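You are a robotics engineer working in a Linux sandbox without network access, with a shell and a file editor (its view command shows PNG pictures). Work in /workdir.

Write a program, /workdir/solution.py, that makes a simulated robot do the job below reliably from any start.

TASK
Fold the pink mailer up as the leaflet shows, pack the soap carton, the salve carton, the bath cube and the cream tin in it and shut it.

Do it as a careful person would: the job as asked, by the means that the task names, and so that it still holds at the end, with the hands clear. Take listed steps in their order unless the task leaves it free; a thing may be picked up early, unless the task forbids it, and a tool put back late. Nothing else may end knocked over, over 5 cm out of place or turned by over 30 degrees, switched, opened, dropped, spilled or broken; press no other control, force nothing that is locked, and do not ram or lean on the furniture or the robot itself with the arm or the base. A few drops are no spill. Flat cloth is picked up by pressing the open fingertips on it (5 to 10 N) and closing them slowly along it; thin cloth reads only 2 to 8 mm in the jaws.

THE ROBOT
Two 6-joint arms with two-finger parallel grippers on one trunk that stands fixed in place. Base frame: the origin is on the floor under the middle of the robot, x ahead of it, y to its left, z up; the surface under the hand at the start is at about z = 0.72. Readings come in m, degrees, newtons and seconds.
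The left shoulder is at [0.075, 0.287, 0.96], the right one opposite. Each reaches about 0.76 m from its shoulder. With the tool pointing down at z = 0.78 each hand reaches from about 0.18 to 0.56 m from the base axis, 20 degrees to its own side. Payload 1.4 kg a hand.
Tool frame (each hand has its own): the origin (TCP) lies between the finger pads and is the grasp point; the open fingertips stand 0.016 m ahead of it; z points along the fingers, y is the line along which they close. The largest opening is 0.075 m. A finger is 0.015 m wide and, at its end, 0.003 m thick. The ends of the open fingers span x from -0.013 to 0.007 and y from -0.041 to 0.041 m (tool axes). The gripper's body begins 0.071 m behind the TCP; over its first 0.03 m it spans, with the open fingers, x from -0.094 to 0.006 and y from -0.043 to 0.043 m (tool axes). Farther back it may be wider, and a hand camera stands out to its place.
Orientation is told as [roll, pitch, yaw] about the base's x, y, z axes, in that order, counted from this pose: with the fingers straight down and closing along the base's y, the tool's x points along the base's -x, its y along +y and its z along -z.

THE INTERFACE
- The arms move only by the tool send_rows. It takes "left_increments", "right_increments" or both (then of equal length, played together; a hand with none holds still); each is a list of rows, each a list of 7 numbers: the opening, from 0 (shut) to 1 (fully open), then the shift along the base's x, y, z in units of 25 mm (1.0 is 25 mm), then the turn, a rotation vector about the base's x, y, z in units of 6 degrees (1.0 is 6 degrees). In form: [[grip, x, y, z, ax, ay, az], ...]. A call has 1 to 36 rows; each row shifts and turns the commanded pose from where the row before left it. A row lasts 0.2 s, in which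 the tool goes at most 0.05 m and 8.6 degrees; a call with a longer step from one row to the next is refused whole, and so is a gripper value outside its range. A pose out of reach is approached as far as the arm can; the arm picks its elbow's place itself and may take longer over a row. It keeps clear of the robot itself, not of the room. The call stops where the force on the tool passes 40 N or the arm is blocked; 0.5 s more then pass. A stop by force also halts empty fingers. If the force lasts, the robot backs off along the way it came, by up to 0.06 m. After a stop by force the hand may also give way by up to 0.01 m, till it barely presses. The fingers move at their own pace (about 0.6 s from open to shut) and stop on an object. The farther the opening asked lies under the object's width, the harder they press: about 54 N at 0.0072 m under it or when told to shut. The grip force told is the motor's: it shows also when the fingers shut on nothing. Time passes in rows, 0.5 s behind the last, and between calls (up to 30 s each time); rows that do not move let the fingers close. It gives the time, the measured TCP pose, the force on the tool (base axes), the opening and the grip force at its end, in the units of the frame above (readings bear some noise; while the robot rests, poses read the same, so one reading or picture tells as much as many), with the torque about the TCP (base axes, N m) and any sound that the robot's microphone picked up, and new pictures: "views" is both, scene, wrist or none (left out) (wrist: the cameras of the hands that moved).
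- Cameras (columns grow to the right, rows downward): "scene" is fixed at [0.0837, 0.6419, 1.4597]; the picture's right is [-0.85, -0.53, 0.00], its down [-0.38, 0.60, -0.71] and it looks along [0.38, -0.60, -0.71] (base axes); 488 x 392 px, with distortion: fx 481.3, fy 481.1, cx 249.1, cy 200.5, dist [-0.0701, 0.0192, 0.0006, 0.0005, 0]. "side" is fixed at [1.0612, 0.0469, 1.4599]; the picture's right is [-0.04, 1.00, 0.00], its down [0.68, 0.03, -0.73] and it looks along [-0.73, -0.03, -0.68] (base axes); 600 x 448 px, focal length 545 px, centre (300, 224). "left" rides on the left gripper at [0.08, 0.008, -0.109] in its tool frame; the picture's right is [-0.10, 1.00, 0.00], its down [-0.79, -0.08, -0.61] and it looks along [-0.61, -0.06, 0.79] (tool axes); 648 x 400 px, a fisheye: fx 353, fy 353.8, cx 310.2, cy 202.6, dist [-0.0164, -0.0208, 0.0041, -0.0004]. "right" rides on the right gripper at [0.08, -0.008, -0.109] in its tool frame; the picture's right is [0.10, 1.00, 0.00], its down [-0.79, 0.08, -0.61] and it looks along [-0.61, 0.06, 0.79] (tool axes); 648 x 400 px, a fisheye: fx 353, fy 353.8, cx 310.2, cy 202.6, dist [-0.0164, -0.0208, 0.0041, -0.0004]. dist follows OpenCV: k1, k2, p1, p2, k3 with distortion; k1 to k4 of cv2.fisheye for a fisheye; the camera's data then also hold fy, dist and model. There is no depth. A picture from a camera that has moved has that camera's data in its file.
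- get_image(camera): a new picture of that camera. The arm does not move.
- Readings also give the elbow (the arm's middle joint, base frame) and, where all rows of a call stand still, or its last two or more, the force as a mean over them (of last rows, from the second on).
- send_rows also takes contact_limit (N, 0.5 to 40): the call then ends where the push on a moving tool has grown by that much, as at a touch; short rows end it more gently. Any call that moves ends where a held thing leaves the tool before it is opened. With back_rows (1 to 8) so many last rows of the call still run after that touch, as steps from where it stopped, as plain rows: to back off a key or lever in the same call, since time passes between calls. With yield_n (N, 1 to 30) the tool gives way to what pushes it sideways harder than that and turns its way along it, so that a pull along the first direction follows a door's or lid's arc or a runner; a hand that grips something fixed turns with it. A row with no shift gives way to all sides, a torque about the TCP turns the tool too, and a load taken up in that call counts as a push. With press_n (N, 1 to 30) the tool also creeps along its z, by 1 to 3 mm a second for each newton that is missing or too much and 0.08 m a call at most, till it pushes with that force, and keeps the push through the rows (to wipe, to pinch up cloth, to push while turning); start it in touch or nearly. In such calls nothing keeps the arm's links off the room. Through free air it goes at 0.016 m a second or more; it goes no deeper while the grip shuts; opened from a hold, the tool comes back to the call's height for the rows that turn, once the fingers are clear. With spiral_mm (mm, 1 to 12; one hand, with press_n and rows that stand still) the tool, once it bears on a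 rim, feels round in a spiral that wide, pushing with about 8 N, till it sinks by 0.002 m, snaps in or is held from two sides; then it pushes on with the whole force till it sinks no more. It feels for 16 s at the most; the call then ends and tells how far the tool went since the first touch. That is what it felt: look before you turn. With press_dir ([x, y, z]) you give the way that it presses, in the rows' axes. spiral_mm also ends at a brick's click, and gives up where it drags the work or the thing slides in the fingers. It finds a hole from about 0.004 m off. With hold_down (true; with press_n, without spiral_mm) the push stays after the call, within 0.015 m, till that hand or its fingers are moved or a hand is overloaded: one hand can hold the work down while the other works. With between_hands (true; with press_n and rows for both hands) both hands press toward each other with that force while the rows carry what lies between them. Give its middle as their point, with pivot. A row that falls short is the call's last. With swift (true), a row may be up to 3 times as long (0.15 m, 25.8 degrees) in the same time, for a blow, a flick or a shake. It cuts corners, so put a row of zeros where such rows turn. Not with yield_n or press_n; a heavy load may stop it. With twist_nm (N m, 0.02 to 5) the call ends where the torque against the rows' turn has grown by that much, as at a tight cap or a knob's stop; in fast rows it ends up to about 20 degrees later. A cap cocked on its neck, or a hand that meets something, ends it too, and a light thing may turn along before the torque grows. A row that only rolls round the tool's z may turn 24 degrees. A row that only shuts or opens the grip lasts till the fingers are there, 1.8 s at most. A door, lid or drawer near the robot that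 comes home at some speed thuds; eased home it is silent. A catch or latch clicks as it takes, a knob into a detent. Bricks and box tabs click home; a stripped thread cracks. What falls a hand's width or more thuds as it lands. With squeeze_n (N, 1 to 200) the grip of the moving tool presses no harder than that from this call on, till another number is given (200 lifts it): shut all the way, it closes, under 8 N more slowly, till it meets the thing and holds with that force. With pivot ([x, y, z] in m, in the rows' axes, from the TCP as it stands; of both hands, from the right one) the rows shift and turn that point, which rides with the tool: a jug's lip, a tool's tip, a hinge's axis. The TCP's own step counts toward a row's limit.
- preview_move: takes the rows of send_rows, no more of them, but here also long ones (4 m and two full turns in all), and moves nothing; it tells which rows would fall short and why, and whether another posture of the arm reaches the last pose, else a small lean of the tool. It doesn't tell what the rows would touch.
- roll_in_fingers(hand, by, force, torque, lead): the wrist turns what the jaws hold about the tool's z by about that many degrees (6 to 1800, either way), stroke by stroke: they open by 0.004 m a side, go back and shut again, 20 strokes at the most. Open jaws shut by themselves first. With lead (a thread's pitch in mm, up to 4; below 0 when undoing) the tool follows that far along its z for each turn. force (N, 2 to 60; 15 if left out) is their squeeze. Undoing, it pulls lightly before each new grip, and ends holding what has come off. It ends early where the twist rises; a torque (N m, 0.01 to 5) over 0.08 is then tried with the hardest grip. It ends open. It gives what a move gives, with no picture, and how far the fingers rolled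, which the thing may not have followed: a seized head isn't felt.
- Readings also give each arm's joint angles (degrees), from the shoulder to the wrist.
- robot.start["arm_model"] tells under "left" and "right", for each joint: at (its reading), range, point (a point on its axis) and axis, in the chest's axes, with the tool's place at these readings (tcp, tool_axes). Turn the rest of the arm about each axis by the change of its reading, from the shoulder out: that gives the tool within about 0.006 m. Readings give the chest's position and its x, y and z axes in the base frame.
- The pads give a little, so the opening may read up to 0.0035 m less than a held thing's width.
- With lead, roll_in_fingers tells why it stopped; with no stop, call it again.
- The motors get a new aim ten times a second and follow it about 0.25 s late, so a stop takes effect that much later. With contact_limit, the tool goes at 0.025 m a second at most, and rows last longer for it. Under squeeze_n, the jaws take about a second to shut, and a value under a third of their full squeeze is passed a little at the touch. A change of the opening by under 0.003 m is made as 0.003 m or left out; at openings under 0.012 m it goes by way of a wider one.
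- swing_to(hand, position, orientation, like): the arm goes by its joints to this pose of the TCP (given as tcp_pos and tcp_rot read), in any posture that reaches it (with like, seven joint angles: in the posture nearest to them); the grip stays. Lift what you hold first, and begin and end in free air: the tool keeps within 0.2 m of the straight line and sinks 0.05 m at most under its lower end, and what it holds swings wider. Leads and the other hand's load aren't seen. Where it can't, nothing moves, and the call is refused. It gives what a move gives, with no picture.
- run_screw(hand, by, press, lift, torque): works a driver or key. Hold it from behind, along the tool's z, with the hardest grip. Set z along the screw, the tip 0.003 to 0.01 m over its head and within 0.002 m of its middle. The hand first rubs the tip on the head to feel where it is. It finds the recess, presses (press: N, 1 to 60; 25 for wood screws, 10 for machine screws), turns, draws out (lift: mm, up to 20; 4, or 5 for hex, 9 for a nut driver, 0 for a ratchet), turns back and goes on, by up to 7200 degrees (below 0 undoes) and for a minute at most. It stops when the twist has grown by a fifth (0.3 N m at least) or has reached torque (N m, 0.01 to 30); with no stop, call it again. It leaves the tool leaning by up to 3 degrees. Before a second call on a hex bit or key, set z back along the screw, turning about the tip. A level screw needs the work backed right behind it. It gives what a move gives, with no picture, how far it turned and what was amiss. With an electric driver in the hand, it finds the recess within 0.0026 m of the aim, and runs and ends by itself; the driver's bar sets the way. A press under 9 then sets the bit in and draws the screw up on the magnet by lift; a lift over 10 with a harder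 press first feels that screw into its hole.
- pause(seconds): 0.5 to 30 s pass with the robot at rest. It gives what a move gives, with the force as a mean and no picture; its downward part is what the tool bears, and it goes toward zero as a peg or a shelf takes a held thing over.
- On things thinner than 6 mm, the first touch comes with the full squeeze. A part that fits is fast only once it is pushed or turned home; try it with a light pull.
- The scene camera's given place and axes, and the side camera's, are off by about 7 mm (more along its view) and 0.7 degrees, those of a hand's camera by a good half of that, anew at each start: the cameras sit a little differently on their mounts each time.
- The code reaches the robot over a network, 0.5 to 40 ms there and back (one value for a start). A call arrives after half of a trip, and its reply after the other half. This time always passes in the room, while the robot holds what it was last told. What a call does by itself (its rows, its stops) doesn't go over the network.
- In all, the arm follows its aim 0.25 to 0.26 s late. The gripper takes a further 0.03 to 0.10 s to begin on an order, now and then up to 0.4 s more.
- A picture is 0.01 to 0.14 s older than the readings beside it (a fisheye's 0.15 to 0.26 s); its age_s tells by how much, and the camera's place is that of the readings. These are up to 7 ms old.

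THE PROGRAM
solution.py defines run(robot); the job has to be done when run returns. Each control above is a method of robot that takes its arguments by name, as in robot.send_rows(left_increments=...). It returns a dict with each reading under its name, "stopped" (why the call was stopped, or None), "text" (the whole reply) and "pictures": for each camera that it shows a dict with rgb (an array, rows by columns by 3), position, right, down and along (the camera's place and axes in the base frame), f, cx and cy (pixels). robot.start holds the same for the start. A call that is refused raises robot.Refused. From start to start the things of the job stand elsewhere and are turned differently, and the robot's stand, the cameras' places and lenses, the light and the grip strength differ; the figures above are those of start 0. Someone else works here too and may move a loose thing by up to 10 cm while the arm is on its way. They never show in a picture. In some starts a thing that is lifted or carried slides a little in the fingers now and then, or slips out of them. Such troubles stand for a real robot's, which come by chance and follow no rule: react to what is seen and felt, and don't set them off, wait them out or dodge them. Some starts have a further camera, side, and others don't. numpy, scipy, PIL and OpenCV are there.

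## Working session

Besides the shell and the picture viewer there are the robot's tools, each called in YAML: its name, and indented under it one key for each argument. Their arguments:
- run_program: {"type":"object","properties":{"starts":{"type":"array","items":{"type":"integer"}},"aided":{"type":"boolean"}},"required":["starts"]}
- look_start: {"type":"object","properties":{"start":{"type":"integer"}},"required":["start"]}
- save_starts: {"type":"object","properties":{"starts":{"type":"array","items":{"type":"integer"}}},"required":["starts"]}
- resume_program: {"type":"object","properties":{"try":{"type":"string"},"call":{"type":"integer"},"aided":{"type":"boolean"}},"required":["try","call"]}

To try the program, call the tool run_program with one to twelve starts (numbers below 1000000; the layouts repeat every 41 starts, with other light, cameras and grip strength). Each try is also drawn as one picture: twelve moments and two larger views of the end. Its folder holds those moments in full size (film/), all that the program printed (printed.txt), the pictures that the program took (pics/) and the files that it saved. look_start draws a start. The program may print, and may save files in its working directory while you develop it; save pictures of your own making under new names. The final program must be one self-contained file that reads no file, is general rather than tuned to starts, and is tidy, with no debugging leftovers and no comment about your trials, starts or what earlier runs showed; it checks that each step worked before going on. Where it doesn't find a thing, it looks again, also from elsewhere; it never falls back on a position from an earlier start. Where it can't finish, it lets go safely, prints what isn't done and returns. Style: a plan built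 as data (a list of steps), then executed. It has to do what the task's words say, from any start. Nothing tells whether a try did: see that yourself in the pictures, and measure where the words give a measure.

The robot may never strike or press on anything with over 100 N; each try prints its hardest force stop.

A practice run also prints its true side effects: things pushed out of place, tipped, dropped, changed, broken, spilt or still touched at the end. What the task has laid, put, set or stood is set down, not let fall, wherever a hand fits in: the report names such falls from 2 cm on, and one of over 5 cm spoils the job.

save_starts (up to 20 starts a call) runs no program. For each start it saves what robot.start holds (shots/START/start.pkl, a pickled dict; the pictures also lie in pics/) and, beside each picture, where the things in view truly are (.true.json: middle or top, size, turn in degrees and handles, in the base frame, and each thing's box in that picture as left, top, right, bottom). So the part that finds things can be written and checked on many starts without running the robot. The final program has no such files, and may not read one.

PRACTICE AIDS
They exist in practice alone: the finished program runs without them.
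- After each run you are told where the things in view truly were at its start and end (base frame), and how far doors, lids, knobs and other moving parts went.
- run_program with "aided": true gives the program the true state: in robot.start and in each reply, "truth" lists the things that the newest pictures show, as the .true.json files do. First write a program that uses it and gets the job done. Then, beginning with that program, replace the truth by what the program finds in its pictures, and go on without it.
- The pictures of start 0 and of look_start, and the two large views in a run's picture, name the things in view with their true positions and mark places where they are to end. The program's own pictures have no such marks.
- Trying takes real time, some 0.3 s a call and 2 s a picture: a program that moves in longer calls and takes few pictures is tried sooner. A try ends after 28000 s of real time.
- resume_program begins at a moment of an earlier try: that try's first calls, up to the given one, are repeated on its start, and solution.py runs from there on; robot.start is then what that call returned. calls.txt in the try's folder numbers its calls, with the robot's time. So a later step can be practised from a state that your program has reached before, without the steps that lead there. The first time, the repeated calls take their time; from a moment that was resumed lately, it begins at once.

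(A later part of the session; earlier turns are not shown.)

```bash
cd /workdir/dev; cat job.py
```

```text
from calib import *

# ---------------------------------------------------------------- the job's state, and looking at it


def tilted(yaw=0, out=0, back=0):
    """A hand that points down with its camera toward -y, turned by yaw, its top then leant toward +x and +y."""
    return turn([-back, out, 0]) @ turn(Z * (90 + yaw)) @ DOWN


def at(point, rotation, tip=(0, 0, 0)):
    """The hand's pose that brings one of its own points to a point."""
    return frame(rotation, np.asarray(point, float) - rotation @ np.asarray(tip, float))


def moved(pose, x=0, y=0, z=0):
    return frame(origin=(x, y, z)) @ pose


def drawn_back(pose, by):
    return pose @ frame(origin=-by * Z)


def load(*force):
    """A waypoint that only changes the push."""
    return None, None, force


def jaws(opening):
    """A waypoint that only changes the opening."""
    return None, opening


LID_ROOM = block((-150, 150), (-170, 200), (0, 215), step=25)
SPRUNG_BACK = 55  # A side that is not yet rolled in does not stay up any higher.


class Job:
    """The robot, and what it knows of the things on the table."""

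    rehearsing = False

    def __init__(self, robot):
        self.robot, self.body = robot, Body(robot)
        self.fixed = {name: inverse(TABLE) @ camera_pose(picture)
                      for name, picture in robot.start['pictures'].items() if name not in HANDS}
        self.calibrated = False
        self.mailer, self.items, self.packed, self.fallen = None, {}, [], set()
        self.near, self.far, self.right, self.left = 100.0, 900.0, -650.0, 650.0
        self.keep_free = np.zeros((0, 2))
        self.watching = {}

    def require(self, condition, complaint):
        if not condition:
            raise Trouble(complaint)

    def move(self, paths, **options):
        for hand in paths:
            self.watching.pop(hand.name, None)
        return self.body.move(paths, **options)

    def pause(self, seconds):
        self.body.take(self.robot.pause(seconds=seconds))

    def obstacles(self, but=None):
        wall = block((self.far, self.far), (self.right, self.left), (0, 300), step=20)
        things = [self.mailer, *(item for name, item in self.items.items() if name != but),
                  *(item.changed(self.mailer.pose @ item.pose) for item in self.packed)]
        return np.concatenate([wall + np.outer(wall[:, 2], X) / 5, *(thing.points for thing in things)])

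    def travel(self, hand, pose, opening, speed=40.0, wait=0, but=None, held=None):
        way = self.body.find_way(hand, pose, held or opening, self.obstacles(but))
        hand.trim = 0.0
        self.move({hand: [(step, opening, np.zeros(6)) for step in way]}, speed=speed, wait=wait)

    def view(self, camera):
        picture = self.robot.get_image(camera=camera)['pictures'][camera]
        hand = self.body.hands.get(camera)
        balls = np.concatenate([arm.shape(arm.pose, arm.width) for arm in self.body.hands.values() if arm is not hand])
        balls = balls[(balls[:, 3] > 0) | (np.arange(len(balls)) % 5 == 0)]
        if hand:
            doubt = np.array([1.2, 0.3]) * (1 + np.linalg.norm(hand.force[:3]) / 4) if self.calibrated else (30, 5)
            view = View(picture, hand.pose @ hand.camera, doubt, balls, hand)
        else:
            view = View(picture, self.fixed[camera], (0.7, 0.1) if self.calibrated else (7, 0.7), balls)
        view.screen = self.mailer
        return view

    def views(self, hands):
        return [self.view(camera) for camera in (*(hand.name for hand in hands), *self.fixed)]

    def watch_pose(self, hand):
        """A pose beside the mailer, clear of its lid's swing, from which the hand's camera sees much of it."""
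        picture, centre = self.robot.start['pictures'][hand.name], self.mailer.pose[:3, 3]
        options = []
        for heading, far, height, lean in itertools.product((55, 70, 85, 100), (200, 240), (130, 170), (15, 25, 35)):
            swing = turn(Z * hand.side * heading)
            pose = frame(swing @ turn(-Y * lean) @ DOWN, centre + swing @ [-far, 0, height])
            if hand.margin(pose) > 8:
                column, row = project(picture, pose @ hand.camera, self.mailer.points[::10]).T
                seen = np.mean((row > 0) & (row < 200) & (column > 0) & (column < 648))
                options.append((seen - far / 2000 + self.body.draw.normal(0, 0.01), pose))
        for free in (LID_ROOM, LID_ROOM[:0]):
            things = cKDTree(np.r_[self.obstacles(), carry(self.mailer.pose, free)])
            for _, pose in sorted(options, key=lambda option: -option[0]):
                if self.body.room(hand, pose, 0, things) > 22:
                    return pose
        raise Trouble(f'there is no place for the {hand.name} hand to watch from')

    def stand_back(self, *hands):
        """Brings the hands to where they watch the mailer."""
        for hand in hands:
            then = self.watching.get(hand.name)
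            if then is None or offset(then, self.mailer.pose, 200) > 20:
                self.travel(hand, self.watch_pose(hand), 0, wait=1)
                self.watching[hand.name] = self.mailer.pose
            if not hand.aim_is_sure:
                self.body.renew_aim(hand)

    def look(self, hands, loose=None):
        """Finds the mailer anew; loose has the greatest angles of unknown creases. Gives how far it was off, and the views."""
        views, before, loose = self.views(hands), self.mailer, dict(loose or {})
        for name in HANDS:
            if name + ' outer' in loose and before.angles[name + ' top'] < 30:
                loose[name + ' outer'] = SPRUNG_BACK
        locked = ('front', 'back') if before.angles['left inner'] > 80 else ()
        found = follow(before, views, loose, locked)[0]
        right, wrong = agreement(found, views)
        creeping = [crease for crease in ('front', 'back', 'lid') if before.angles[crease] > 8 and crease not in locked]
        self.mailer = before.changed(found.pose, {crease: found.angles[crease] for crease in (*loose, *creeping)})
        self.require(right > 4 * wrong + 2000, 'the mailer is not seen well')
        return offset(found.pose, before.pose), views

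    def confirm(self, hand):
        """Makes sure that the mailer is still in its place, now that a hand has come near."""
        before = self.mailer
        self.require(self.look([hand])[0] < 12, 'the mailer has moved')
        self.mailer = self.mailer.changed(blend(before.pose, self.mailer.pose, 0.5))

    def survey(self, loose=None):
        hands = list(self.body.hands.values())
        self.stand_back(*hands)
        return self.look(hands, loose)[1]

    def on_mat(self, margin=0):
        x, y = GROUND[..., 0], GROUND[..., 1]
        return (x > self.near + margin) & (x < self.far - margin) & (y > self.right + margin) & (y < self.left - margin)

    def find_item(self, name, views, allowed):
        return find_item(name, FORMS[name] if name in self.fallen else FORMS[name][:1], views, allowed & self.on_mat(-40))

    def find_items(self, views, names):
        """Looks for these items all over the table; gives the names of those that do not show."""
        found = {name: self.find_item(name, views, True) for name in names}
        self.items.update({name: item for name, item in found.items() if item})
        return [name for name, item in found.items() if not item]

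    def view_tray(self, hand, x):
        """A view down into the tray, between the open fingers."""
        self.travel(hand, self.mailer.pose @ at((x, -52, 100), tilted(0, 0, -4)), OPEN, wait=1)
        return self.view(hand.name)

    def seek_items(self, names):
        """Looks for these items in the tray and from above either side of the table, till all are found."""
        hands, views = list(self.body.hands.values()), []
        self.stand_back(*hands)
        for hand in hands if self.mailer.angles['left top'] > 60 else ():
            with contextlib.suppress(Trouble):
                views.append(self.view_tray(hand, 35 * hand.side))
                self.stand_back(hand)
        for aside, ahead in ((300, 360), (420, 430), (220, 450), (380, 280)):
            for hand in hands:
                with contextlib.suppress(Trouble):
                    self.travel(hand, frame(turn(-Y * 10) @ DOWN, (ahead, -hand.side * aside, 150)), OPEN, wait=1)
                    views.append(self.view(hand.name))
            missing = self.find_items(views + self.views([]), names)
            if not missing:
                return
        raise Trouble(f'the {" and the ".join(missing)} cannot be found')

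    def calibration_poses(self, hand):
        """Poses of many kinds from which the hand's camera sees a good part of the flat blank."""
        picture, centre = self.robot.start['pictures'][hand.name], self.mailer.pose[:3, 3]
        things, draw = cKDTree(self.obstacles()), self.body.draw
        for _ in range(4000):
            rotation = turn([hand.side * draw.uniform(-15, 55), draw.uniform(-35, 15), 0]) @ turn(
                Z * hand.side * draw.uniform(-70, 110)) @ DOWN
            pose = frame(rotation, centre + draw.uniform([-120, -50, 65], [100, 200, 170]) * [1, -hand.side, 1])
            if hand.margin(pose) > 8 and pose[0, 3] < centre[0] + 100:
                column, row = project(picture, pose @ hand.camera, carry(self.mailer.pose, BLANK.rim)).T
                seen = (row > 0) & (row < 240) & (column > 0) & (column < 648)
                if seen.mean() > 0.5 and np.ptp(BLANK.rim[seen, 0]) > 300 and self.body.room(hand, pose, OPEN, things) > 55:
                    yield pose

    def get_bearings(self):
        """Finds the blank, works out the errors of arms and cameras from pictures of it, and maps the table."""
        hands, stiff = list(self.body.hands.values()), np.r_[30, 30, 10, np.full(len(BLANK.creases), 0.01)]
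        self.calibrated = False
        views = self.views(hands)
        self.mailer = fit(search(Thing('mailer', BLANK, np.eye(4)), views, range(-180, 180, 5)), views, stiff, WIDE)[0]
        self.far = self.mailer.pose[0, 3] + 290
        shots = []

        def note(view, camera):
            located = locate_camera(view, self.mailer)
            if located:
                shots.append((camera, view, view.hand.joints if view.hand else view.pose, *located))

        for view, camera in zip(views, (*HANDS, *self.fixed)):
            note(view, camera)
        for hand, other in (hands, hands[::-1]):
            self.stand_back(other)
            for pose in itertools.islice(self.calibration_poses(hand), 22):
                if sum(shot[0] == hand.name for shot in shots) < 11:
                    with contextlib.suppress(Trouble):
                        self.travel(hand, pose, OPEN, wait=1)
                        note(self.view(hand.name), hand.name)
        self.stand_back(*hands)
        for camera in (*HANDS, *self.fixed):
            note(self.view(camera), camera)
        self.require(all(sum(shot[0] == name for shot in shots) > 5 for name in HANDS), 'the blank is not seen well')
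        motion, miss = calibrate(hands, [(view.hand, *rest) for _, view, *rest in shots])
        for hand in hands:
            hand.goal = hand.pose_at(hand.wanted)
        self.mailer = self.mailer.changed(motion @ self.mailer.pose)
        self.require(miss < 1.2, 'the pictures of the blank do not agree')
        located = {}
        for camera, view, _, pose, _ in shots:
            view.pose, view.doubt = motion @ pose, (1.2, 0.3)
            located[camera] = view.pose
        self.fixed = {camera: located[camera] for camera in self.fixed if camera in located}
        self.calibrated = True
        views = [shot[1] for shot in shots]
        self.near, self.far, self.right, self.left = map_table(views, self.mailer)
        missing = self.find_items(views, GOODS)
        if missing:
            self.seek_items(missing)

    def let_go(self, first='right'):
        """One hand after the other takes its push off, opens and draws back from whatever it touches."""
        for hand in sorted(self.body.hands.values(), key=lambda hand: hand.name != first):
            if hand.name not in self.watching:
                opening = min(OPEN, hand.width + (0 if hand.width < 1.2 else 30 if hand.width < 20 else 10))
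                for point in ((hand.pose, None, np.zeros(6)), jaws(opening)):
                    with contextlib.suppress(Trouble):
                        self.move({hand: [point]}, wait=2, squeeze_n=200)
                for pose in (moved(drawn_back(hand.goal, 75), z=10), moved(hand.goal, z=75), drawn_back(hand.goal, 35)):
                    with contextlib.suppress(Trouble):
                        self.move({hand: [pose]}, speed=10, wait=1)
                        break
                with contextlib.suppress(Trouble):
                    self.move({hand: [moved(hand.goal, z=35)]}, speed=12, wait=1)


class Side:
    """One hand at its side of the mailer. Poses are given as for the right side and are mirrored for the left."""

    def __init__(self, job, name):
        self.job, self.name, self.hand = job, name, job.body.hands[name]
        self.mirror, self.mirror_tool = np.diag([self.hand.side, 1, 1, 1]), np.diag([1, self.hand.side, 1, 1])

    @property
    def other(self):
        return Side(self.job, HANDS[self.name == 'left'])

    @property
    def axes(self):
        return (self.job.mailer.pose @ self.mirror)[:3, :3]

    @property
    def here(self):
        return self.mirror @ inverse(self.job.mailer.pose) @ self.hand.goal @ self.mirror_tool

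    @property
    def actual(self):
        pose = self.hand.goal if self.job.rehearsing else self.hand.pose
        return self.mirror @ inverse(self.job.mailer.pose) @ pose @ self.mirror_tool

    def world(self, pose):
        return self.job.mailer.pose @ self.mirror @ pose @ self.mirror_tool

    def crease(self, name):
        return name if name in BLANK.creases else f'{self.name} {name}'

    def angle(self, name):
        return self.job.mailer.angles[self.crease(name)]

    def expect(self, angles):
        self.job.mailer = self.job.mailer.changed(angles={self.crease(name): angle for name, angle in angles.items()})

    def go(self, *waypoints, **options):
        """Moves through waypoints: poses, or (pose, opening, push) with None for what stays."""
        path = []
        for point in waypoints:
            pose, opening, force = ((point if isinstance(point, tuple) else (point,)) + (None, None))[:3]
            if force is not None:
                force = (np.r_[force, np.zeros(6)][:6].reshape(2, 3) @ self.axes.T * [[1], [self.hand.side]]).ravel()
            path.append((None if pose is None else self.world(pose), opening, force))
        return self.job.move({self.hand: path}, **options)

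    def approach(self, pose, opening, confirm=False):
        """Travels to a pose by a clear way. With confirm it then makes sure that the mailer is still in its place."""
        self.job.travel(self.hand, self.world(pose), opening, wait=int(confirm))
        if confirm:
            self.job.confirm(self.hand)

    def track(self, poses, most=9.0, within=5.0):
        """Goes from pose to pose and pushes as much harder as it takes to get there."""
        force = self.axes.T @ self.hand.force[:3]
        for pose in poses:
            for _ in range(3):
                self.go((pose, None, force), speed=7)
                force = force + 0.9 * self.axes.T @ self.hand.lacking()
                force *= min(1, most / (np.linalg.norm(force) + 1e-9))
                if self.hand.lag < within:
                    break


def thinned(points):
    return 10.0 * np.unique(np.round(points / 10), axis=0)


class Rehearsal(Job):
    """A stand-in for the job that only notes, in the mailer's frame, the poses that actions take and the room they need."""

    rehearsing = True

    def __init__(self, job):
        self.__dict__.update(job.__dict__)
        self.body = copy.copy(job.body)
        self.body.hands = {name: copy.copy(hand) for name, hand in job.body.hands.items()}
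        self.poses, self.room = [], np.zeros((0, 3))

    def move(self, paths, **options):
        room = [self.room, carry(inverse(self.mailer.pose), self.mailer.points)]
        for hand, path in paths.items():
            for pose, opening, _ in path:
                hand.width = hand.opening = hand.opening if opening is None else opening
                if pose is not None:
                    hand.goal, local = pose, inverse(self.mailer.pose) @ pose
                    self.poses.append((hand, local, hand.opening))
                    balls = hand_shape(2 * round(hand.opening / 2), hand.side)
                    room += [carry(local, balls[:, :3]) + np.outer(balls[:, 3], way) for way in (X, -X, Y, -Y, -Z)]
        self.room = thinned(np.concatenate(room))
        return {}

    def travel(self, hand, pose, opening, **options):
        self.move({hand: [(pose, opening, None)]})

    def look(self, hands, loose=None):
        return 0, []

    def skip(self, *_):
        pass

    require = stand_back = survey = pause = skip

    def slack(self, stance, floor=0.0):
        """What is to spare, roughly in degrees, with the mailer at that pose; the count ends once it is under floor."""
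        room = carry(stance, self.room)
        least = min((stance[0, 3] - self.near + 20) / 3, (self.far - (room[:, 0] - room[:, 2] / 5).max()) / 3)
        for index, (hand, local, opening) in enumerate(self.poses):
            pose = stance @ local
            least = min(least, hand.margin(pose), (pose[0, 3] - self.near + 42) / 3 if pose[2, 3] < 12 else 99)
            if least >= floor and pose[0, 3] < 420:
                least = min(least, hand.body_gap(hand.shape(pose, opening)) / 1.5)
            if least < floor:
                self.poses.insert(0, self.poses.pop(index))
                break
        return least

    def footprint(self, stance):
        return carry(stance, self.room[self.room[:, 2] < 40])[:, :2]
```

```bash
cd /workdir/dev; cat plan.py
```

```text
from folds import *

# ---------------------------------------------------------------- the goods
# For each: its place in the mailer, how far before its middle it is taken and the hand's lean.

Packing = collections.namedtuple('Packing', 'x y ahead lean')
PACKING = {
    'soap carton': Packing(-43, 4, 4, 28),
    'salve carton': Packing(-1, 4, 4, 28),
    'bath cube': Packing(39, 23, 5, 37),
    'cream tin': Packing(42, -20, -2, 22),
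}
UNDER_THE_LID = block((-170, 170), (54, 140), (0, 0))


def grasp(name):
    """The hand's pose in the frame of an item that lies as it will in the mailer."""
    return at((0, -PACKING[name].ahead, 8.5), tilted(0, 0, -PACKING[name].lean))


def in_tray(job, item):
    return np.all(np.abs(carry(inverse(job.mailer.pose), item.pose[:3, 3])[:2]) < (95, 54))


def best_grasp(job, hand, item):
    """The slack and the pose of the best way for this hand to take the item."""
    things, options = cKDTree(job.obstacles(but=item.name)), []
    for angle in range(90, 450, item.form.period):
        pose = item.pose @ on_table(0, 0, angle, CARD * in_tray(job, item)) @ grasp(item.name)
        slack = min(hand.margin(pose), hand.margin(moved(pose, z=45)), 30)
        if slack > 0:
            shape = hand.shape(pose, item.form.width + 16)
            slack = min(slack, hand.body_gap(shape) / 1.5, 3 * (things.query(shape[:, :3])[0] - shape[:, 3]).min())
        options.append((slack, pose))
    return max(options, key=lambda option: option[0])


def pick_up(job, hand, name):
    """Goes over the item, looks again where it is and takes it."""
    for _ in range(4):
        before = job.items[name]
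        width, over = before.form.width, 75 if in_tray(job, before) else 25 + before.form.thickness
        job.travel(hand, moved(best_grasp(job, hand, before)[1], z=over), width + 16, wait=1)
        views = job.views([hand])
        found = (job.find_item(name, views if over == 75 else views[:1], near(before.pose[:3, 3], 20))
                 or job.find_item(name, views, near(before.pose[:3, 3], 140)))
        if not found:
            job.seek_items([name])
            continue
        job.items[name] = found
        slack, pose = best_grasp(job, hand, found)
        if found.form is before.form and offset(hand.goal, moved(pose, z=over), 30) < 14:
            job.require(slack > 1, f'the {name} cannot be taken where it lies')
            job.move({hand: [moved(pose, z=over - 12), moved(pose, z=found.form.thickness)]}, speed=8, wait=1)
            hand.take_up_lag()
            job.move({hand: [pose]}, speed=7, wait=1)
            job.move({hand: [(moved(pose, z=-0.2), 0)]}, wait=5, squeeze_n=9)
            job.require(abs(hand.width - width + 1) < 4.5, f'the {name} is not in the fingers')
            return
    raise Trouble(f'the {name} is not where it was seen')


def way_is_clear(job, name, begin, end):
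    """Whether the item passes the others on the straight way between two places."""
    line = np.linspace(begin[:2], end[:2], 20)
    return all(cdist(line, [item.pose[:2, 3]]).min() > item.form.radius + job.items[name].form.radius + 8
               for other, item in job.items.items() if other != name and not in_tray(job, item))


def carry_high(job, hand, name, pose):
    def raised(base):
        options = [moved(base, z=max(0, height - base[2, 3])) for height in (80, 66, 53)]
        return next((option for option in options if hand.reaches(option, 0, 1)), options[-1])

    job.move({hand: [raised(hand.goal)]}, speed=10)
    job.travel(hand, raised(pose), 0, speed=25, but=name, held=hand.width)


def carry_low(job, hand, name, pose):
    """Carries the item to over a pose on the table: just clear of the table, or of the items that are in the way."""
    begin, card = hand.goal, job.mailer.points
    height = 12 if way_is_clear(job, name, begin[:3, 3], pose[:3, 3]) else 36
    way = [moved(blend(begin, pose, part), z=height) for part in np.linspace(0, 1, 25)[1:]]
    standing = lifted(np.r_[card[card[:, 2] > 8], [-1000 * Z]], 0)
    if all(hand.reaches(step, 0, 2) and gap(hand.shape(step, hand.width), standing) > 5 for step in way):
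        job.move({hand: [moved(begin, z=height), moved(pose, z=height)]}, speed=12)
    else:
        carry_high(job, hand, name, pose)


def put_down(job, hand, name, pose):
    job.move({hand: [(moved(pose, z=6), None, None), (pose, None, np.r_[-Z, 0, 0, 0])]}, speed=6, wait=1)
    job.require(hand.holds, f'the {name} has slipped out')
    job.require(hand.lag < 14, f'the {name} does not go down')
    job.move({hand: [(moved(pose, z=0.2), job.items[name].form.width + 4, np.zeros(6))]}, wait=2, squeeze_n=200)
    job.move({hand: [(moved(pose, z=job.items[name].form.thickness + 5), None, None)]}, speed=10)


@contextlib.contextmanager
def holding(job, hand, name):
    """Takes the item. If what is done with it goes wrong, puts it back, or looks where it has fallen."""
    try:
        pick_up(job, hand, name)
        source, hand.burden = hand.goal, job.items[name].form
        yield
    except Trouble:
        if not hand.opening and hand.burden and hand.holds:
            carry_high(job, hand, name, source)
            put_down(job, hand, name, source)
        elif not hand.opening:
            job.fallen.add(name)
        hand.burden = None
        job.let_go(hand.name)
        job.seek_items(list(job.items))
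        raise
    finally:
        hand.burden = None


def in_the_way(job, points):
    spots = cKDTree(points)
    return [name for name, item in job.items.items()
            if spots.query(item.pose[:2, 3])[0] < item.form.radius + 12 and not in_tray(job, item)]


def hand_for(job, name):
    return job.body.left if job.items[name].pose[1, 3] > job.mailer.pose[1, 3] else job.body.right


def free_places(job, name, points):
    """The item as it might lie clear of these points and of all room that the job needs, the nearest first."""
    item, taken = job.items[name], cKDTree(np.r_[points, job.keep_free])
    here, radius = item.pose[:2, 3], item.form.radius
    others = [other.pose[:2, 3] for other in (job.mailer, *job.items.values()) if other is not item]
    spots = GROUND[::3, ::3][job.on_mat(radius)[::3, ::3]]
    spots = spots[(taken.query(spots)[0] > radius + 22) & (cdist(spots, others).min(1) > 90)]
    spots = sorted(spots, key=lambda spot: np.linalg.norm(spot - here) + 60 * (not way_is_clear(job, name, here, spot)))
    return (item.changed(on_table(*spot, yaw_of(item.pose) + by)) for spot in spots[:300] for by in (0, 30, -30, 60, -60))


def set_aside(job, name, points):
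    """Moves an item to the nearest spot where it will not be in the way and can be taken again."""
    hand = hand_for(job, name)
    with holding(job, hand, name):
        held = inverse(job.items[name].pose) @ hand.goal
        goal = next((goal for goal in free_places(job, name, points)
                     if all(hand.reaches(moved(goal.pose @ held, z=z), 0, 6) for z in (0, 50))
                     and best_grasp(job, hand, goal)[0] > 10), None)
        job.require(goal, f'there is no room to set the {name} aside')
        end = goal.pose @ held
        carry_low(job, hand, name, end)
        put_down(job, hand, name, end)
    job.items[name] = goal
    job.move({hand: [moved(end, z=25 + goal.form.thickness)]})


def make_room(job, points, least=-math.inf):
    """Sets aside what lies among these points and can be taken with that much slack, beginning with the easiest."""
    def slack(name):
        return best_grasp(job, hand_for(job, name), job.items[name])[0]

    for name in sorted(in_the_way(job, points), key=slack, reverse=True):
        if slack(name) > least:
            set_aside(job, name, points)


def lies_well(job, item):
    """Whether the item lies in the tray and leaves room for the wings and the tuck."""
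    x, y, _ = carry(inverse(job.mailer.pose), item.points).T
    return np.abs(x).max() < 84 and -46 < y.min() and y.max() < 57


def pack(side, name):
    """Takes an item from the table, sets it down at its place in the mailer and looks whether it is there."""
    job, hand, packing = side.job, side.hand, PACKING[name]
    place = on_table(packing.x, packing.y, 0, CARD) @ grasp(name)
    above = moved(place, y=-12 * (packing.y > 0), z=70)
    beside = moved(above, x=hand.side * 175 - packing.x)
    if job.rehearsing:
        job.move({hand: [(job.mailer.pose @ pose, 44, None) for pose in (above, place)]})
        job.room = np.r_[job.room, UNDER_THE_LID]
        return
    if name not in job.items:
        return
    job.stand_back(side.other.hand)
    inside = in_tray(job, job.items[name])
    if not inside or not lies_well(job, job.items[name]) and best_grasp(job, hand, job.items[name])[0] > 3:
        with holding(job, hand, name):
            if inside:
                job.move({hand: [moved(hand.goal, z=70)]}, speed=8)
            else:
                carry_low(job, hand, name, job.mailer.pose @ moved(beside, z=-70 - CARD))
                job.move({hand: [job.mailer.pose @ beside]}, speed=12, wait=1)
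                job.look([hand])
            job.move({hand: [job.mailer.pose @ above]}, speed=10, wait=1)
            job.confirm(hand)
            job.move({hand: [job.mailer.pose @ moved(place, z=z) for z in (52, 30)]}, speed=10, wait=1)
            job.require(hand.lag < 14, f'the {name} does not go down')
            hand.take_up_lag()
            put_down(job, hand, name, job.mailer.pose @ place)
        job.items[name] = job.items[name].changed(job.mailer.pose @ on_table(packing.x, packing.y, 90))
        job.move({hand: [job.mailer.pose @ above]}, speed=12)
    views = [job.view_tray(hand, carry(inverse(job.mailer.pose), job.items[name].pose[:3, 3])[0]), *job.views([])]
    if agreement(job.items[name], views)[0] < 250:
        job.survey()
        job.seek_items([name])
        job.require(in_tray(job, job.items[name]), f'the {name} is not in the mailer')
    item = job.items.pop(name)
    job.packed.append(item.changed(inverse(job.mailer.pose) @ item.pose))


# ---------------------------------------------------------------- placing the mailer


def handles(side, poses):
    """Poses, best first, in which the hand can lead the mailer through these poses of its own."""
    job, hand = side.job, side.hand
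    if side.angle('outer') > 70:
        return [at((95, -12, 39), tilted(0, 0, -28))]
    spots = [(65, 0), (65, 30)]
    spots += [(135, 0), (135, -25), (135, 25)] if side.angle('outer') < 8 else []
    spots += [(65, 150), (110, 170)] if side.angle('back') < 8 else []
    card, options = cKDTree(job.mailer.points), []
    balls = hand_shape(0, hand.side)
    far = np.linalg.norm(balls[:, :3], axis=1)
    for (x, y), yaw, out, back in itertools.product(spots, (-90, -60, -30, 0, 30, 60, 90), (0, 18), (0, -15, -30)):
        local = at((x, y, 3), tilted(yaw, out, back))
        along = [pose @ inverse(job.mailer.pose) @ side.world(local) for pose in poses]
        slack = min(20, *map(hand.margin, along), *(pose[0, 3] - job.near + 32 for pose in along))
        if slack > 3:
            clear = (card.query(carry(along[0], balls[:, :3]))[0] - 1.5 - balls[:, 3]) / np.clip(far / 80, 0.25, 1)
            slack = min(slack, clear[far > 14].min(), *(hand.body_gap(hand.shape(pose, 0)) - 10 for pose in along))
        if slack > 3:
            options.append((slack + x / 15 - abs(y) / 50, local))
    return [local for _, local in sorted(options, key=lambda option: -option[0])]


def lead(job, goal):
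    """Moves the hands that bear on the mailer as if they took it along to the goal, with the pull that this needs."""
    paths, begin = {}, job.mailer.pose
    for hand in job.body.hands.values():
        way = [blend(begin, goal, part) @ inverse(begin) @ hand.goal for part in np.linspace(0, 1, 7)]
        pulls = [np.r_[(b - a)[:2, 3] * 2.6 / max(0.7, np.linalg.norm((b - a)[:2, 3])), -7, 0, 0, 0] for a, b in zip(way, way[1:])]
        paths[hand] = [(None, None, pulls[0])] + [(pose, None, pull) for pose, pull in zip(way[1:], pulls)]
    job.move(paths, speed=9, wait=1)
    job.mailer = job.mailer.changed(blend(begin, goal, 0.9))


def drag(job, stance):
    """Leads the mailer with both hands to the stance, or as far toward it as they can."""
    sides, begin = [Side(job, name) for name in HANDS], job.mailer.pose

    def apart(pair):
        return all(gap(*(side.hand.shape(pose @ inverse(begin) @ side.world(local), 0)
                         for side, local in zip(sides, pair))) > 20 for pose in poses)

    for share in (1, 0.6, 0.3):
        goal = blend(begin, stance, share)
        poses = [blend(begin, goal, part) for part in (0, 0.55, 1.1)]
        pair = next(filter(apart, itertools.product(*(handles(side, poses)[:12] for side in sides))), None)
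        if pair:
            break
    job.require(pair, 'the mailer cannot be moved to where it is needed')
    for side, local in zip(sides, pair):
        if side.angle('outer') > 70:
            clasp(side)
        else:
            side.approach(moved(local, z=28), 0, confirm=side is sides[1])
    down = np.r_[-7 * Z, 0, 0, 0]
    job.move({side.hand: [side.world(local), (None, None, down)] for side, local in zip(sides, pair)}, speed=9)
    with contextlib.suppress(Trouble):
        for _ in range(4):
            lead(job, goal)
            job.look([side.hand for side in sides])
            if offset(job.mailer.pose, goal) < 5:
                break
    job.move({side.hand: [(moved(side.hand.goal, *(side.hand.pose - side.hand.goal)[:2, 3]), None, down)] for side in sides})
    for side in sides:
        (unclasp if side.angle('outer') > 70 else lift_off)(side)


def swept(mailer, stance):
    flat = carry(inverse(mailer.pose), mailer.points[mailer.points[:, 2] < 40])
    return np.concatenate([carry(blend(mailer.pose, stance, part), thinned(flat))[:, :2] for part in np.linspace(0, 1, 9)])


def rehearse(job, steps):
    rehearsal = Rehearsal(job)
    for step in steps:
        step.action(Side(rehearsal, step.side), *step.arguments)
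    return rehearsal


def choose_stance(job, rehearsal):
    """The worth and the pose of the best place for the mailer: easy to reach, near, and with few items in the way."""
    best, here = (-99, None), job.mailer.pose
    for spread in ((120, 140, 48), (20, 24, 6), (8, 8, 2)):
        middle = best[1] or (390, 0, -90)
        for place in itertools.product(*(np.linspace(m - s, m + s, 9 if best[1] is None else 5) for m, s in zip(middle, spread))):
            cost = np.linalg.norm(place[:2] - here[:2, 3]) / 120 + abs(wrap(place[2] - yaw_of(here))) / 30
            worth = min(12, rehearsal.slack(on_table(*place), max(-12, best[0] + cost))) - cost
            if worth > best[0]:
                best = max(best, (worth - 0.8 * len(in_the_way(job, rehearsal.footprint(on_table(*place)))), place))
    return best[0], on_table(*best[1])


def take_stance(job, rehearsal, stance, wanted):
    """Moves the mailer to the stance unless what was rehearsed can be done where it is, and clears the room for that."""
    wanted = min(wanted, rehearsal.slack(stance) - 2)
    for less in (0, 1, 2, 3):
        if rehearsal.slack(job.mailer.pose) >= max(1.5, wanted - less) or job.mailer.angles['lid'] > 25:
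            break
        make_room(job, swept(job.mailer, stance))
        make_room(job, rehearsal.footprint(stance), least=8)
        drag(job, stance)
        job.survey()
    job.require(rehearsal.slack(job.mailer.pose) > 1, 'the mailer does not lie where the hands can work on it')
    make_room(job, rehearsal.footprint(job.mailer.pose))


# ---------------------------------------------------------------- the plan

Step = collections.namedtuple('Step', 'title side action arguments bends')
Stage = collections.namedtuple('Stage', 'stance steps')
ATTEMPTS = 4


def stage_options(job):
    """The stages of the job in their order, each as the ways to do it; a way is a list of steps."""
    def wall(name):
        return [[Step(f'raise the {name} wall', side, raise_wall, (name,),
                      {name: (52, 110), f'{side} {name} ear': (-60, 130), f'{side} wing': (-90, 180)})] for side in HANDS]

    tray = [Step(f'fold the {side} ears in', side, fold_ears, (),
                 {f'{side} back ear': (40, 180), f'{side} front ear': (40, 180)}) for side in HANDS]
    tray += [Step(f'lift the end of the {side} side', side, start_side_wall, (), {f'{side} inner': (6, 60)}) for side in HANDS]
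    tray += [Step(f'fold the {side} side wall', side, fold_side, (),
                  {f'{side} outer': (78, 110)}) for side in HANDS[::-1]]
    goods = [Step(f'pack the {name}', hand_for(job, name).name, pack, (name,), {}) for name in GOODS]
    lid = [Step('shut the lid', 'right', shut_lid, (),
                {'lid': (86, 100), 'tuck': (-90, 130), 'left wing': (-90, 130), 'right wing': (-90, 130)})]
    return [wall('back'), wall('front'), [tray + goods + lid]]


def make_plan(job):
    """Chooses for each stage the way to do it and the mailer's place."""
    plan, state = [], Rehearsal(job)
    for ways in stage_options(job):
        rehearsals = [rehearse(state, steps) for steps in ways]
        (_, stance), steps, rehearsal = max(zip((choose_stance(state, each) for each in rehearsals), ways, rehearsals),
                                            key=lambda option: option[0][0])
        job.keep_free = np.r_[job.keep_free, swept(state.mailer, stance), rehearsal.footprint(stance)]
        state.mailer = rehearsal.mailer.changed(stance)
        plan.append(Stage(stance, steps))
    return plan


def carry_out(job, stage, step):
    """Does a step and looks whether it worked, again and again if need be."""
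    for _ in range(ATTEMPTS):
        try:
            first = step is stage.steps[0]
            take_stance(job, rehearse(job, stage.steps if first else [step]), stage.stance, 7 if first else 3)
            step.action(Side(job, step.side), *step.arguments)
            job.survey({crease: high for crease, (_, high) in step.bends.items()})
            for crease, (low, high) in step.bends.items():
                job.require(low <= job.mailer.angles[crease] <= high,
                            f'the {crease} is at {job.mailer.angles[crease]:.0f} degrees')
            return
        except (Trouble, job.robot.Refused) as trouble:
            print(f'{step.title}: {trouble}')
            job.let_go(step.side)
            with contextlib.suppress(Trouble):
                job.survey({crease: high for crease, (_, high) in step.bends.items()})
    raise Trouble(f'could not {step.title}')


def prepare(job):
    """Finds the things and makes the plan, as a list of (stage, step)."""
    for _ in range(ATTEMPTS):
        try:
            job.get_bearings()
            return [(stage, step) for stage in make_plan(job) for step in stage.steps]
        except (Trouble, job.robot.Refused) as trouble:
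            print(f'look round: {trouble}')
            job.let_go()
    raise Trouble('could not find the mailer and the goods')


def run(robot):
    job, left = Job(robot), None
    try:
        left = prepare(job)
        while left:
            carry_out(job, *left[0])
            left.pop(0)
    except Exception as trouble:
        job.let_go()
        print(f'Stopped: {trouble}. Not done: {", ".join(step.title for _, step in left) if left else "anything"}.')
```

```bash
cd /workdir/dev; cat /tmp/t.py | head -60; cat /tmp/sub.py; cat harness.py; cat dry.py; cat build.py; ls ../runs | tail -15
```

```text
from an import *
def on_ear(bend, fold, slant=43, along=24, height=41):
    return panel('right front ear', {'front': bend, 'right front ear': fold}) @ at((95 + along, -(54 + height), CARD / 2), turn(Z * -slant) @ tilted(0, 90))
for s in (29,20,22,25,31,23,27,17):
    job,S=load_state(123,s,1);L=load_log(123,s);plan=rebuild(job,S['plan']);st,step=plan[1]
    M=[e['M'] for e in L if e['call']=='pause' and 'raise_wall' in e['where']][1]
    job.mailer=job.mailer.changed(M);side=Side(job,step.side);h=side.hand;o=f'{s} {xy(M)} {h.margin(side.world(on_ear(142,-36))):.0f}:'
    for slant in (43,39):
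      for yaws,ys in (((0,),(0,)),((0,-6,-12),(0,-12,-24)),((0,-8,-16),(0,-20,-40))):
        for bend in range(160,140,-2):
            m,arg=max((h.margin(side.world(moved(about(p[:3,3],Z*yaw)@p,y=y))),(f,yaw,y)) for f in (-26,-30,-34,-38,-42) for p in [on_ear(bend,f,slant)] for yaw in yaws for y in ys)
            if m>2: break
        o+=f' {bend}{arg}'.replace(', ',',')
      o+=' |'
    print(o)
def sub(f,a,b):
    f='/workdir/dev/'+f
    s=open(f).read();assert s.count(a)==1,(f,a,s.count(a));open(f,'w').write(s.replace(a,b))
# development harness: logs, saves states, resumes
import plan as P, job as J
from plan import *
import pickle,time,os,traceback,sys
np.set_printoptions(precision=1,suppress=True,linewidth=190)
def tname(k):
    k=k[12:];return k.replace('wall top','top').replace('lid wing','wing').replace(' flap','').replace(' wall','')
def short(k): return ''.join(w[0].upper() for w in k.split()[:-1])+k.split()[-1]
G=np.eye(4)
def tpose(t): return G@on_table(t['centre'][0]*1000,t['centre'][1]*1000,t['yaw'])
def diff(a,b): return np.r_[(a-b)[:2,3],wrap(yaw_of(a)-yaw_of(b),90)]
def xy(a): return np.r_[a[:2,3],yaw_of(a)].round()
class Spy:
    def __init__(s,robot,n=0,drop=()):
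        s.robot,s.n,s.truth,s.fresh,s.Refused,s.drop=robot,n,{},{},robot.Refused,drop
        s.start=dict(robot.start);s.start['pictures']={k:v for k,v in robot.start.get('pictures',{}).items() if k not in drop}
        s.t=robot.start.get('t',0);s.note(robot.start);s.log=[];s.job=None;s.pics=0
    def note(s,r):
        s.t=r.get('t',s.t)
        for t in r.get('truth') or []: s.truth[t['name']]=t;s.fresh[t['name']]=s.n
    peek=0;shown={};within={}
    def send_rows(s,**k):
        call=s.__getattr__('send_rows');keys=[x for x in k if x.endswith('_increments')];n=len(k[keys[0]])
        where=[x.name for x in traceback.extract_stack()]
        s.peek=next((s.within[w] for w in where[::-1] if w in s.within),0)
        if not s.peek or 'travel' in where: return call(**k)
        heard=None
        for a in range(0,n,s.peek):
            r=call(**dict(k,**{x:k[x][a:a+s.peek] for x in keys}));heard=r.get('heard') or heard
            o=f"    {s.n} {s.log[-1]['where'].split('/')[-1]} {min(n,a+s.peek)}/{n}"
            [s.get_image(camera=c) for c in s.cam.split()];m=s.truth.get('pink mailer');M=s.job.mailer.pose
            for x in keys:
                h=copy.copy(s.job.body.hands[x.split('_')[0]]);h.read(r);mi=np.diag([h.side,1,1,1])
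                o+=f" {h.name[0]} {(mi@inverse(M)@h.pose)[:3,3]} w {h.width:.1f}"+(f" N {r[h.name+'_grasp_force']:.0f}" if r[h.name+'_grasp_force']>2 else '')
            if m:
                D=inverse(M)@tpose(m);D=np.r_[D[:2,3],yaw_of(D)]
                if np.abs(D-s.shown.get('box',0)).max()>1.5: o+=f' BOX {D.round()}';s.shown['box']=D
                if m['tilt']>1: o+=f" tilt {m['tilt']}"
            ch={c:v for c,v in s.angles().items() if abs(v-s.shown.get(c,0))>=(1 if c.endswith(("top","front","back","outer")) else 2)};s.shown.update(ch)
            print(o,*[f'{short(c)} {v:.0f}' for c,v in ch.items()])
            if r['stopped']:
                r=dict(r,stopped=re.sub(r'row (\d+)',lambda m:f'row {int(m[1])+a}',r['stopped']));break
        return dict(r,heard=heard) if heard else r
    def __getattr__(s,name):
        def call(**k):
            r=getattr(s.robot,name)(**k);s.n+=1;s.note(r);s.pics+=len(r.get('pictures',{}))
            f=[x for x in traceback.extract_stack() if x.filename.endswith(('folds.py','plan.py'))]
            where='/'.join(f'{x.name}:{x.lineno}' for x in f[-2:])
            s.log.append(dict({a:b for a,b in r.items() if a not in('pictures','text')},n=s.n,call=name,where=where,args=k,
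                M=s.job.mailer and s.job.mailer.pose,goal={h.name:(h.goal,h.force,h.aim,h.wanted,h.way,h.opening) for h in s.job.body.hands.values()},A=s.job.mailer and s.job.mailer.angles))
            for x in r:
                if not x.startswith(('left','right','chest')) and x not in ('t','text','truth','pictures','stops so far') and not x.startswith('stopped ') and r[x]: print(f'   !! {s.n} {where} {x}: {str(r[x])[:90]}')
            return r
        return call
    def show(s,tag,side,names,cams='scene side left right'):
        [s.get_image(camera=c) for c in cams.split() if c in s.start['pictures']];job=s.job;F={tname(k):s.n-v for k,v in s.fresh.items()};A=s.angles()
        m=s.truth['pink mailer'];D=inverse(job.mailer.pose)@tpose(m)
        print('   ',s.n,tag,*[f'{short(k)} {A[k]}'+('' if F.get(k,0)<len(cams.split()) else '?') for k in map(side.crease,names)],'w',round(side.hand.width,1),round(job.body.reply[side.name+'_grasp_force']),(side.mirror@inverse(job.mailer.pose)@side.hand.pose)[:3,3],'box',xy(D),m['tilt'])
    def angles(s):
        A={tname(k):t['now'] for k,t in s.truth.items() if 'now' in t}
        m=s.truth.get('pink mailer')
        for k,t in s.truth.items():
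            if m and k.endswith(' ear') and 'axis' in t and s.n-s.fresh.get(k,-9)<4 and abs(t['axis'][2])>0.85:
                a=on_table(0,0,m['yaw'])[:3,:3].T@np.array(t['axis']);a*=np.sign(a[2]);w='back' if 'back' in k else 'front'
                A[w]=round(90-math.degrees(math.asin(a[1]))*(1 if w=='back' else -1),1)
        return A
def pack_view(v):
    p=dict(v.picture);p['rgb']=cv2.imencode('.png',p['rgb'])[1].tobytes();return dict(picture=p,pose=v.pose,doubt=v.doubt,balls=v.balls,hand=v.hand and v.hand.name)
def unpack_view(d):
    p=dict(d['picture']);p['rgb']=cv2.imdecode(np.frombuffer(p['rgb'],np.uint8),1);return View(p,d['pose'],d['doubt'],d['balls'],d['hand'])
def lite(t): return t and (t.name,t.pose,t.angles,FORMS.get(t.name,(BLANK,)).index(t.form))
def heavy(t): return t and Thing(t[0],FORMS.get(t[0],(BLANK,))[t[3] if len(t)>3 else 0],t[1],t[2])
def state_of(job):
    d=dict(job.__dict__);d.pop('robot');b=copy.copy(job.body);b.robot=None;b.reply=None;d['body']=b
    d['packed']=[lite(i) for i in job.packed];d['mailer']=lite(job.mailer);d['items']={k:lite(v) for k,v in job.items.items()};return d
def job_of(d,robot):
    job=Job.__new__(Job);job.fallen=set();job.__dict__.update(d);job.robot=job.body.robot=robot
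    job.mailer=heavy(d['mailer']);job.items={k:heavy(v) for k,v in d['items'].items()}
    job.packed=[heavy(k) if isinstance(k,tuple) else job.items[k].changed(inverse(job.mailer.pose)@job.items.pop(k).pose) for k in d['packed']];return job
def instrument(spy):
    os.makedirs('looks',exist_ok=True);last={}
    init=View.__init__
    def vinit(s,picture,pose,doubt,balls=(),hand=None): init(s,picture,pose,doubt,balls,hand);s.balls=balls
    View.__init__=vinit
    views0=Job.views;seen={}
    def views(s,hands): seen['v']=views0(s,hands);return seen['v']
    Job.views=views
    look0=Job.look
    def look(s,hands,loose=None,*a,**k):
        loose=loose or {};before=s.mailer;t0=time.process_time()
        try: return look0(s,hands,loose,*a,**k)
        finally:
            A=spy.angles();m=spy.truth.get('pink mailer')
            pickle.dump(dict(views=[pack_view(v) for v in seen['v']],before=lite(before),after=lite(s.mailer),loose=loose,truth=spy.truth,G=G),open(f'looks/{spy.n:04d}.pkl','wb'))
            o=f'  {spy.n} look {"".join(h.name[0] for h in hands)} at {xy(s.mailer.pose)} moved {diff(s.mailer.pose,before.pose)}'
            if m: o+=f' ERR {diff(s.mailer.pose,tpose(m))}'+(f' tilt {m["tilt"]}' if m['tilt']>1 else '')
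            o+=''.join(f' {short(c)} {s.mailer.angles[c]:.0f}'+(f'({A[c]:.0f})' if c in A else '') for c in loose)
            ch={c:a for c,a in A.items() if abs(a-last.get(c,0))>=5 and c not in loose};last.update(ch);last.update({c:A[c] for c in loose if c in A})
            if ch: o+=' |'+''.join(f' {short(c)} {a:.0f}~{s.mailer.angles[c]:.0f}' for c,a in ch.items())
            print(o)
    Job.look=look
    find0=Job.find_item;count=itertools.count()
    def find(s,k,views,allowed):
        it=find0(s,k,views,allowed)
        if spy.n>70:
            pickle.dump(dict(views=[pack_view(v) for v in views],before=lite(s.mailer),truth=spy.truth,G=G,name=k,allowed=allowed),open(f'looks/item{spy.n:04d}_{next(count)}.pkl','wb'))
            t=spy.truth[k];print(f'  {spy.n} find {k[:4]} {len(views)}v',f"{xy(inverse(s.mailer.pose)@it.pose)}f{lite(it)[3]} ERR{diff(it.pose,tpose(t))} z{t['centre'][2]*1000-720:.0f}" if it else 'NONE')
        return it
    Job.find_item=find
    tray0=Job.view_tray
    def tray(s,hand,x):
        v=tray0(s,hand,x);pickle.dump(dict(views=[pack_view(v)],before=lite(s.mailer),truth=spy.truth,G=G),open(f'looks/tray{spy.n:04d}.pkl','wb'))
        m=tpose(spy.truth['pink mailer'])
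        print(f'  {spy.n} tray',*[f"{k[:4]} {v.agreement(i).round()} at {xy(inverse(m)@tpose(spy.truth[k]))} z{spy.truth[k]['centre'][2]*1000-720:.0f}" for k,i in s.items.items() if in_tray(s,i)])
        return v
    Job.view_tray=tray
    def loud(name):
        f=getattr(P,name)
        def g(job,*a,**k):
            print(f'  {spy.n} {name}',*[xy(x) if np.shape(x)==(4,4) else getattr(x,'name',x) for x in a if np.ndim(x)==0 or np.shape(x)==(4,4)])
            return f(job,*a,**k)
        setattr(P,name,g)
    for n in ('drag','set_aside'): loud(n)
def session(resume=None,stop=None,drop=(),hook=None,within=(),cam='side',attempts=None):
    """resume=(run folder prefix, step index); stop=last step index"""
    def run(robot):
        import glob
        t0=time.time();index=0;plan=None;real=sys.stdout;sys.stdout=open('out.txt','w',buffering=1)
        if resume:
            cands=[(pickle.load(open(f'/workdir/runs/{a}/state_{b:02d}.pkl','rb')),a,b) for a,b in (resume if isinstance(resume,list) else [resume])]
            S,a,index=min(cands,key=lambda c:sum(np.abs(h.arm.joints(tool_pose(robot.start,h.name))-h.joints).sum() for h in c[0]['job']['body'].hands.values()));print('resumed',a,index)
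            spy=Spy(robot,S['n'],drop);spy.truth=S['truth'];G[:]=S.get('G',G);job=job_of(S['job'],spy)
            spy.start['pictures']=S['lenses'];spy.job=job;instrument(spy)
            plan=rebuild(job,S['plan'])
        else:
            spy=Spy(robot,0,drop);job=Job(spy);spy.job=job;instrument(spy)
        spy.within,spy.cam=dict(within),cam
        if attempts: P.ATTEMPTS=attempts
        try:
            if not resume:
                plan=prepare(job);m=spy.truth.get('pink mailer')
                print('bearings',spy.n,round(spy.t),xy(job.mailer.pose),m and diff(job.mailer.pose,tpose(m)),'table',job.near,job.far,job.right,job.left,list(job.fixed))
                if m: G[:]=job.mailer.pose@inverse(tpose(m))
                print('  items',*[f'{xy(i.pose)}'+(f'{diff(i.pose,tpose(spy.truth[k]))}' if k in spy.truth else '') for k,i in job.items.items()])
                print('  plan',*[f'{xy(st.stance)} {st.steps[0].side}' for st,sp in plan if sp is st.steps[0]])
            if hook: return hook(job,plan,spy)
            while index<len(plan) and (stop is None or index<=stop):
                save(job,spy,plan,index)
                print(f'[{index}] call {spy.n} t {spy.t:.0f} real {time.time()-t0:.0f}: {plan[index][1].title} ({plan[index][1].side})')
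                carry_out(job,*plan[index]);index+=1
            save(job,spy,plan,index)
        except Trouble as e: print('STOPPED',e);job.let_go()
        except Exception: traceback.print_exc(file=sys.stdout)
        finally:
            pickle.dump(spy.log,open('log.pkl','wb'));print(f'end [{index}] call {spy.n} t {spy.t:.0f} real {time.time()-t0:.0f} cpu {time.process_time():.0f} pics {spy.pics}')
            sys.stdout=real;print(*[l for l in open('out.txt') if not l.startswith((' ','[','bear'))][-6:],sep='')
    return run
def midway(cases,within=(),cam='side scene',drop=()):
    """cases: (run folder, step index, call, function(job, plan, spy))"""
    def run(robot):
        real=sys.stdout;sys.stdout=open('out.txt','w',buffering=1);t0=time.time();best=[]
        for a,index,call,fn in cases:
            S=pickle.load(open(f'/workdir/runs/{a}/state_{index:02d}.pkl','rb'));L=pickle.load(open(f'/workdir/runs/{a}/log.pkl','rb'))
            e=next(x for x in L if x['n']==call);r=next(x for x in L[::-1] if x['n']<=call and 'left_tcp_pos' in x)
            best.append((sum(np.abs(np.subtract(r[k],robot.start[k])).sum() for k in ('left_tcp_pos','right_tcp_pos'))+abs(r['t']-robot.start['t'])/1e3,a,call,fn,S,e))
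        _,a,call,fn,S,e=min(best,key=lambda b:b[0]);print('midway',a,call)
        spy=Spy(robot,call,drop);spy.truth=S['truth'];G[:]=S['G'];job=job_of(S['job'],spy);spy.start['pictures']=S['lenses'];spy.job=job;instrument(spy)
        spy.within,spy.cam=dict(within),cam;job.mailer=job.mailer.changed(e['M'],e['A']);job.watching={}
        for n,h in job.body.hands.items(): h.goal,h.force,h.aim,h.wanted,h.way,h.opening=e['goal'][n]
        job.body.take(robot.start)
        try: fn(job,rebuild(job,S['plan']),spy)
        except Trouble as e: print('STOPPED',e)
        except Exception: traceback.print_exc(file=sys.stdout)
        finally:
            pickle.dump(spy.log,open('log.pkl','wb'));print(f'end call {spy.n} t {spy.t:.0f} real {time.time()-t0:.0f}')
            sys.stdout=real;print(*[l[:200] for l in open('out.txt')][-60:],sep='')
    return run
def save(job,spy,plan,index):
    lenses={k:{a:b for a,b in p.items() if a!='rgb'} for k,p in spy.start['pictures'].items()}
    pickle.dump(dict(job=state_of(job),n=spy.n,G=G,truth=spy.truth,lenses=lenses,plan=[(st.stance,sp.title,sp.side) for st,sp in plan]),open(f'state_{index:02d}.pkl','wb'))
def rebuild(job,saved):
    out=[];k=0;job=copy.copy(job);job.items={i.name:i.changed(job.mailer.pose@i.pose) for i in job.packed}|job.items
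    for ways in stage_options(job):
        steps=next((w for w in ways if w[0].side==saved[k][2]),ways[0]);st=Stage(saved[k][0],steps);out+=[(st,s) for s in steps];k+=len(steps)
    return out
# offline run with a perfect robot and no vision
import harness as H
from harness import *
import glob,json,body as Bd
def truth_of(s):
    T={}
    for f in glob.glob(f'/workdir/shots/{s}/pics/*.true.json'):
        for t in json.load(open(f))['things']: T[t['name']]=t
    return T
class Fake:
    class Refused(Exception): pass
    def __init__(s,start): s.start=start;s.t=0;s.n=0;s.pics=0
    def send_rows(s,**k):
        s.t+=0.5+0.2*len(k.get('left_increments') or k['right_increments']);s.n+=1;return dict(stopped=None,heard='click')
    def pause(s,seconds): s.t+=seconds
def take(s,r):
    s.clicks+=1
    for h in s.hands.values(): h.joints=h.wanted;h.width=h.opening
Body.take=take
def views(s,hands): s.robot.pics+=len(hands)+2;return []
Job.views=views
def look(s,hands,loose=(),*a,**k): s.views(hands);return 0,[]
Job.look=look
req=Job.require
def require(s,c,m):
    if not any(w in m for w in ('fingers','go down','close','folded','slipped','come up','click','degrees','fold')): req(s,c,m)
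Job.require=require
Job.find_item=lambda s,name,*a:s.items[name]
Job.view=lambda s,*a:type('V',(),{'agreement':lambda s,t:np.array([999,0])})()
def start(s):
    d=pickle.load(open(f'/workdir/shots/{s}/start.pkl','rb'));T=truth_of(s);job=Job(Fake(d))
    job.mailer=Thing('mailer',BLANK,tpose(T['pink mailer']));job.calibrated=True
    job.items={k:Thing(k,FORMS[k][0],tpose(T[k])) for k in GOODS}
    views=[View(p,inverse(TABLE)@camera_pose(p),(1,1)) for k,p in d['pictures'].items() if k in('scene','side')]
    near,far,job.right,job.left=map_table(views,job.mailer);job.near=round(near/50)*50.;job.far=job.near+430
    return job
def dry(s,verbose=False):
    t0=time.time();job=start(s);out=[];m0=xy(job.mailer.pose)
    keep={}
    for n in ('drag','set_aside'):
        keep[n]=getattr(P,n)
        setattr(P,n,(lambda n:lambda job,*a:(out.append('D' if n=='drag' else 'A'+a[0][:2]),keep[n](job,*a))[1])(n))
    P.ATTEMPTS=1;P.print=lambda *a:out.append('!!'+str(a[0]))
    try:
        job.stand_back(*job.body.hands.values())
        plan=[(st,sp) for st in make_plan(job) for sp in st.steps]
        out+=[f'{xy(st.stance)}{st.steps[0].side[0]}' for st,sp in plan if sp is st.steps[0]]
        for i,(st,sp) in enumerate(plan):
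            if i==10 and verbose: job.seek_items(['bath cube'])
            out.append(str(i));carry_out(job,st,sp)
    except Trouble as e: out.append('STOP '+str(e))
    except Exception: out.append(traceback.format_exc())
    for n in keep: setattr(P,n,keep[n])
    print(s,m0,job.near,*out,f'| t {job.robot.t:.0f} n {job.robot.n} p {job.robot.pics} cpu {time.time()-t0:.0f}',flush=True)
    return job
if __name__=='__main__':
    for s in sys.argv[1:]: dry(int(s),True)
# concatenates the modules into one file
import re,sys
order='geo kin body things sight calib job folds plan'.split()
imports=[];parts=[]
for m in order:
    L=[]
    for line in open(f'/workdir/dev/{m}.py').read().splitlines():
        if re.match(r'from (%s) import \*'%'|'.join(order),line): continue
        if re.match(r'(import|from) \S+',line): imports.append(line) if line not in imports else 0;continue
        L.append(line)
    parts.append('\n'.join(L).strip('\n'))
std=sorted(i for i in imports if i.split()[1] in 'collections contextlib copy functools itertools math re'.split())
rest=[i for i in imports if i not in std];rest=sorted(i for i in rest if i.startswith('import'))+sorted(i for i in rest if i.startswith('from'))
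head='"""Folds the pink mailer, packs the four goods in it and shuts it."""\n'
text=head+'\n'.join(std)+'\n\n'+'\n'.join(rest)+'\n\n'+'\n\n\n'.join(parts)+'\n'
open(sys.argv[1] if len(sys.argv)>1 else '/workdir/solution.py','w').write(text)
print(len(text.splitlines()),'lines')
123_start25
123_start26
123_start27
123_start28
123_start29
123_start31
124_start29
125_start29
126_start29
127_start32
128_start29
129_start29
130_start20
130_start29
131_start29
```

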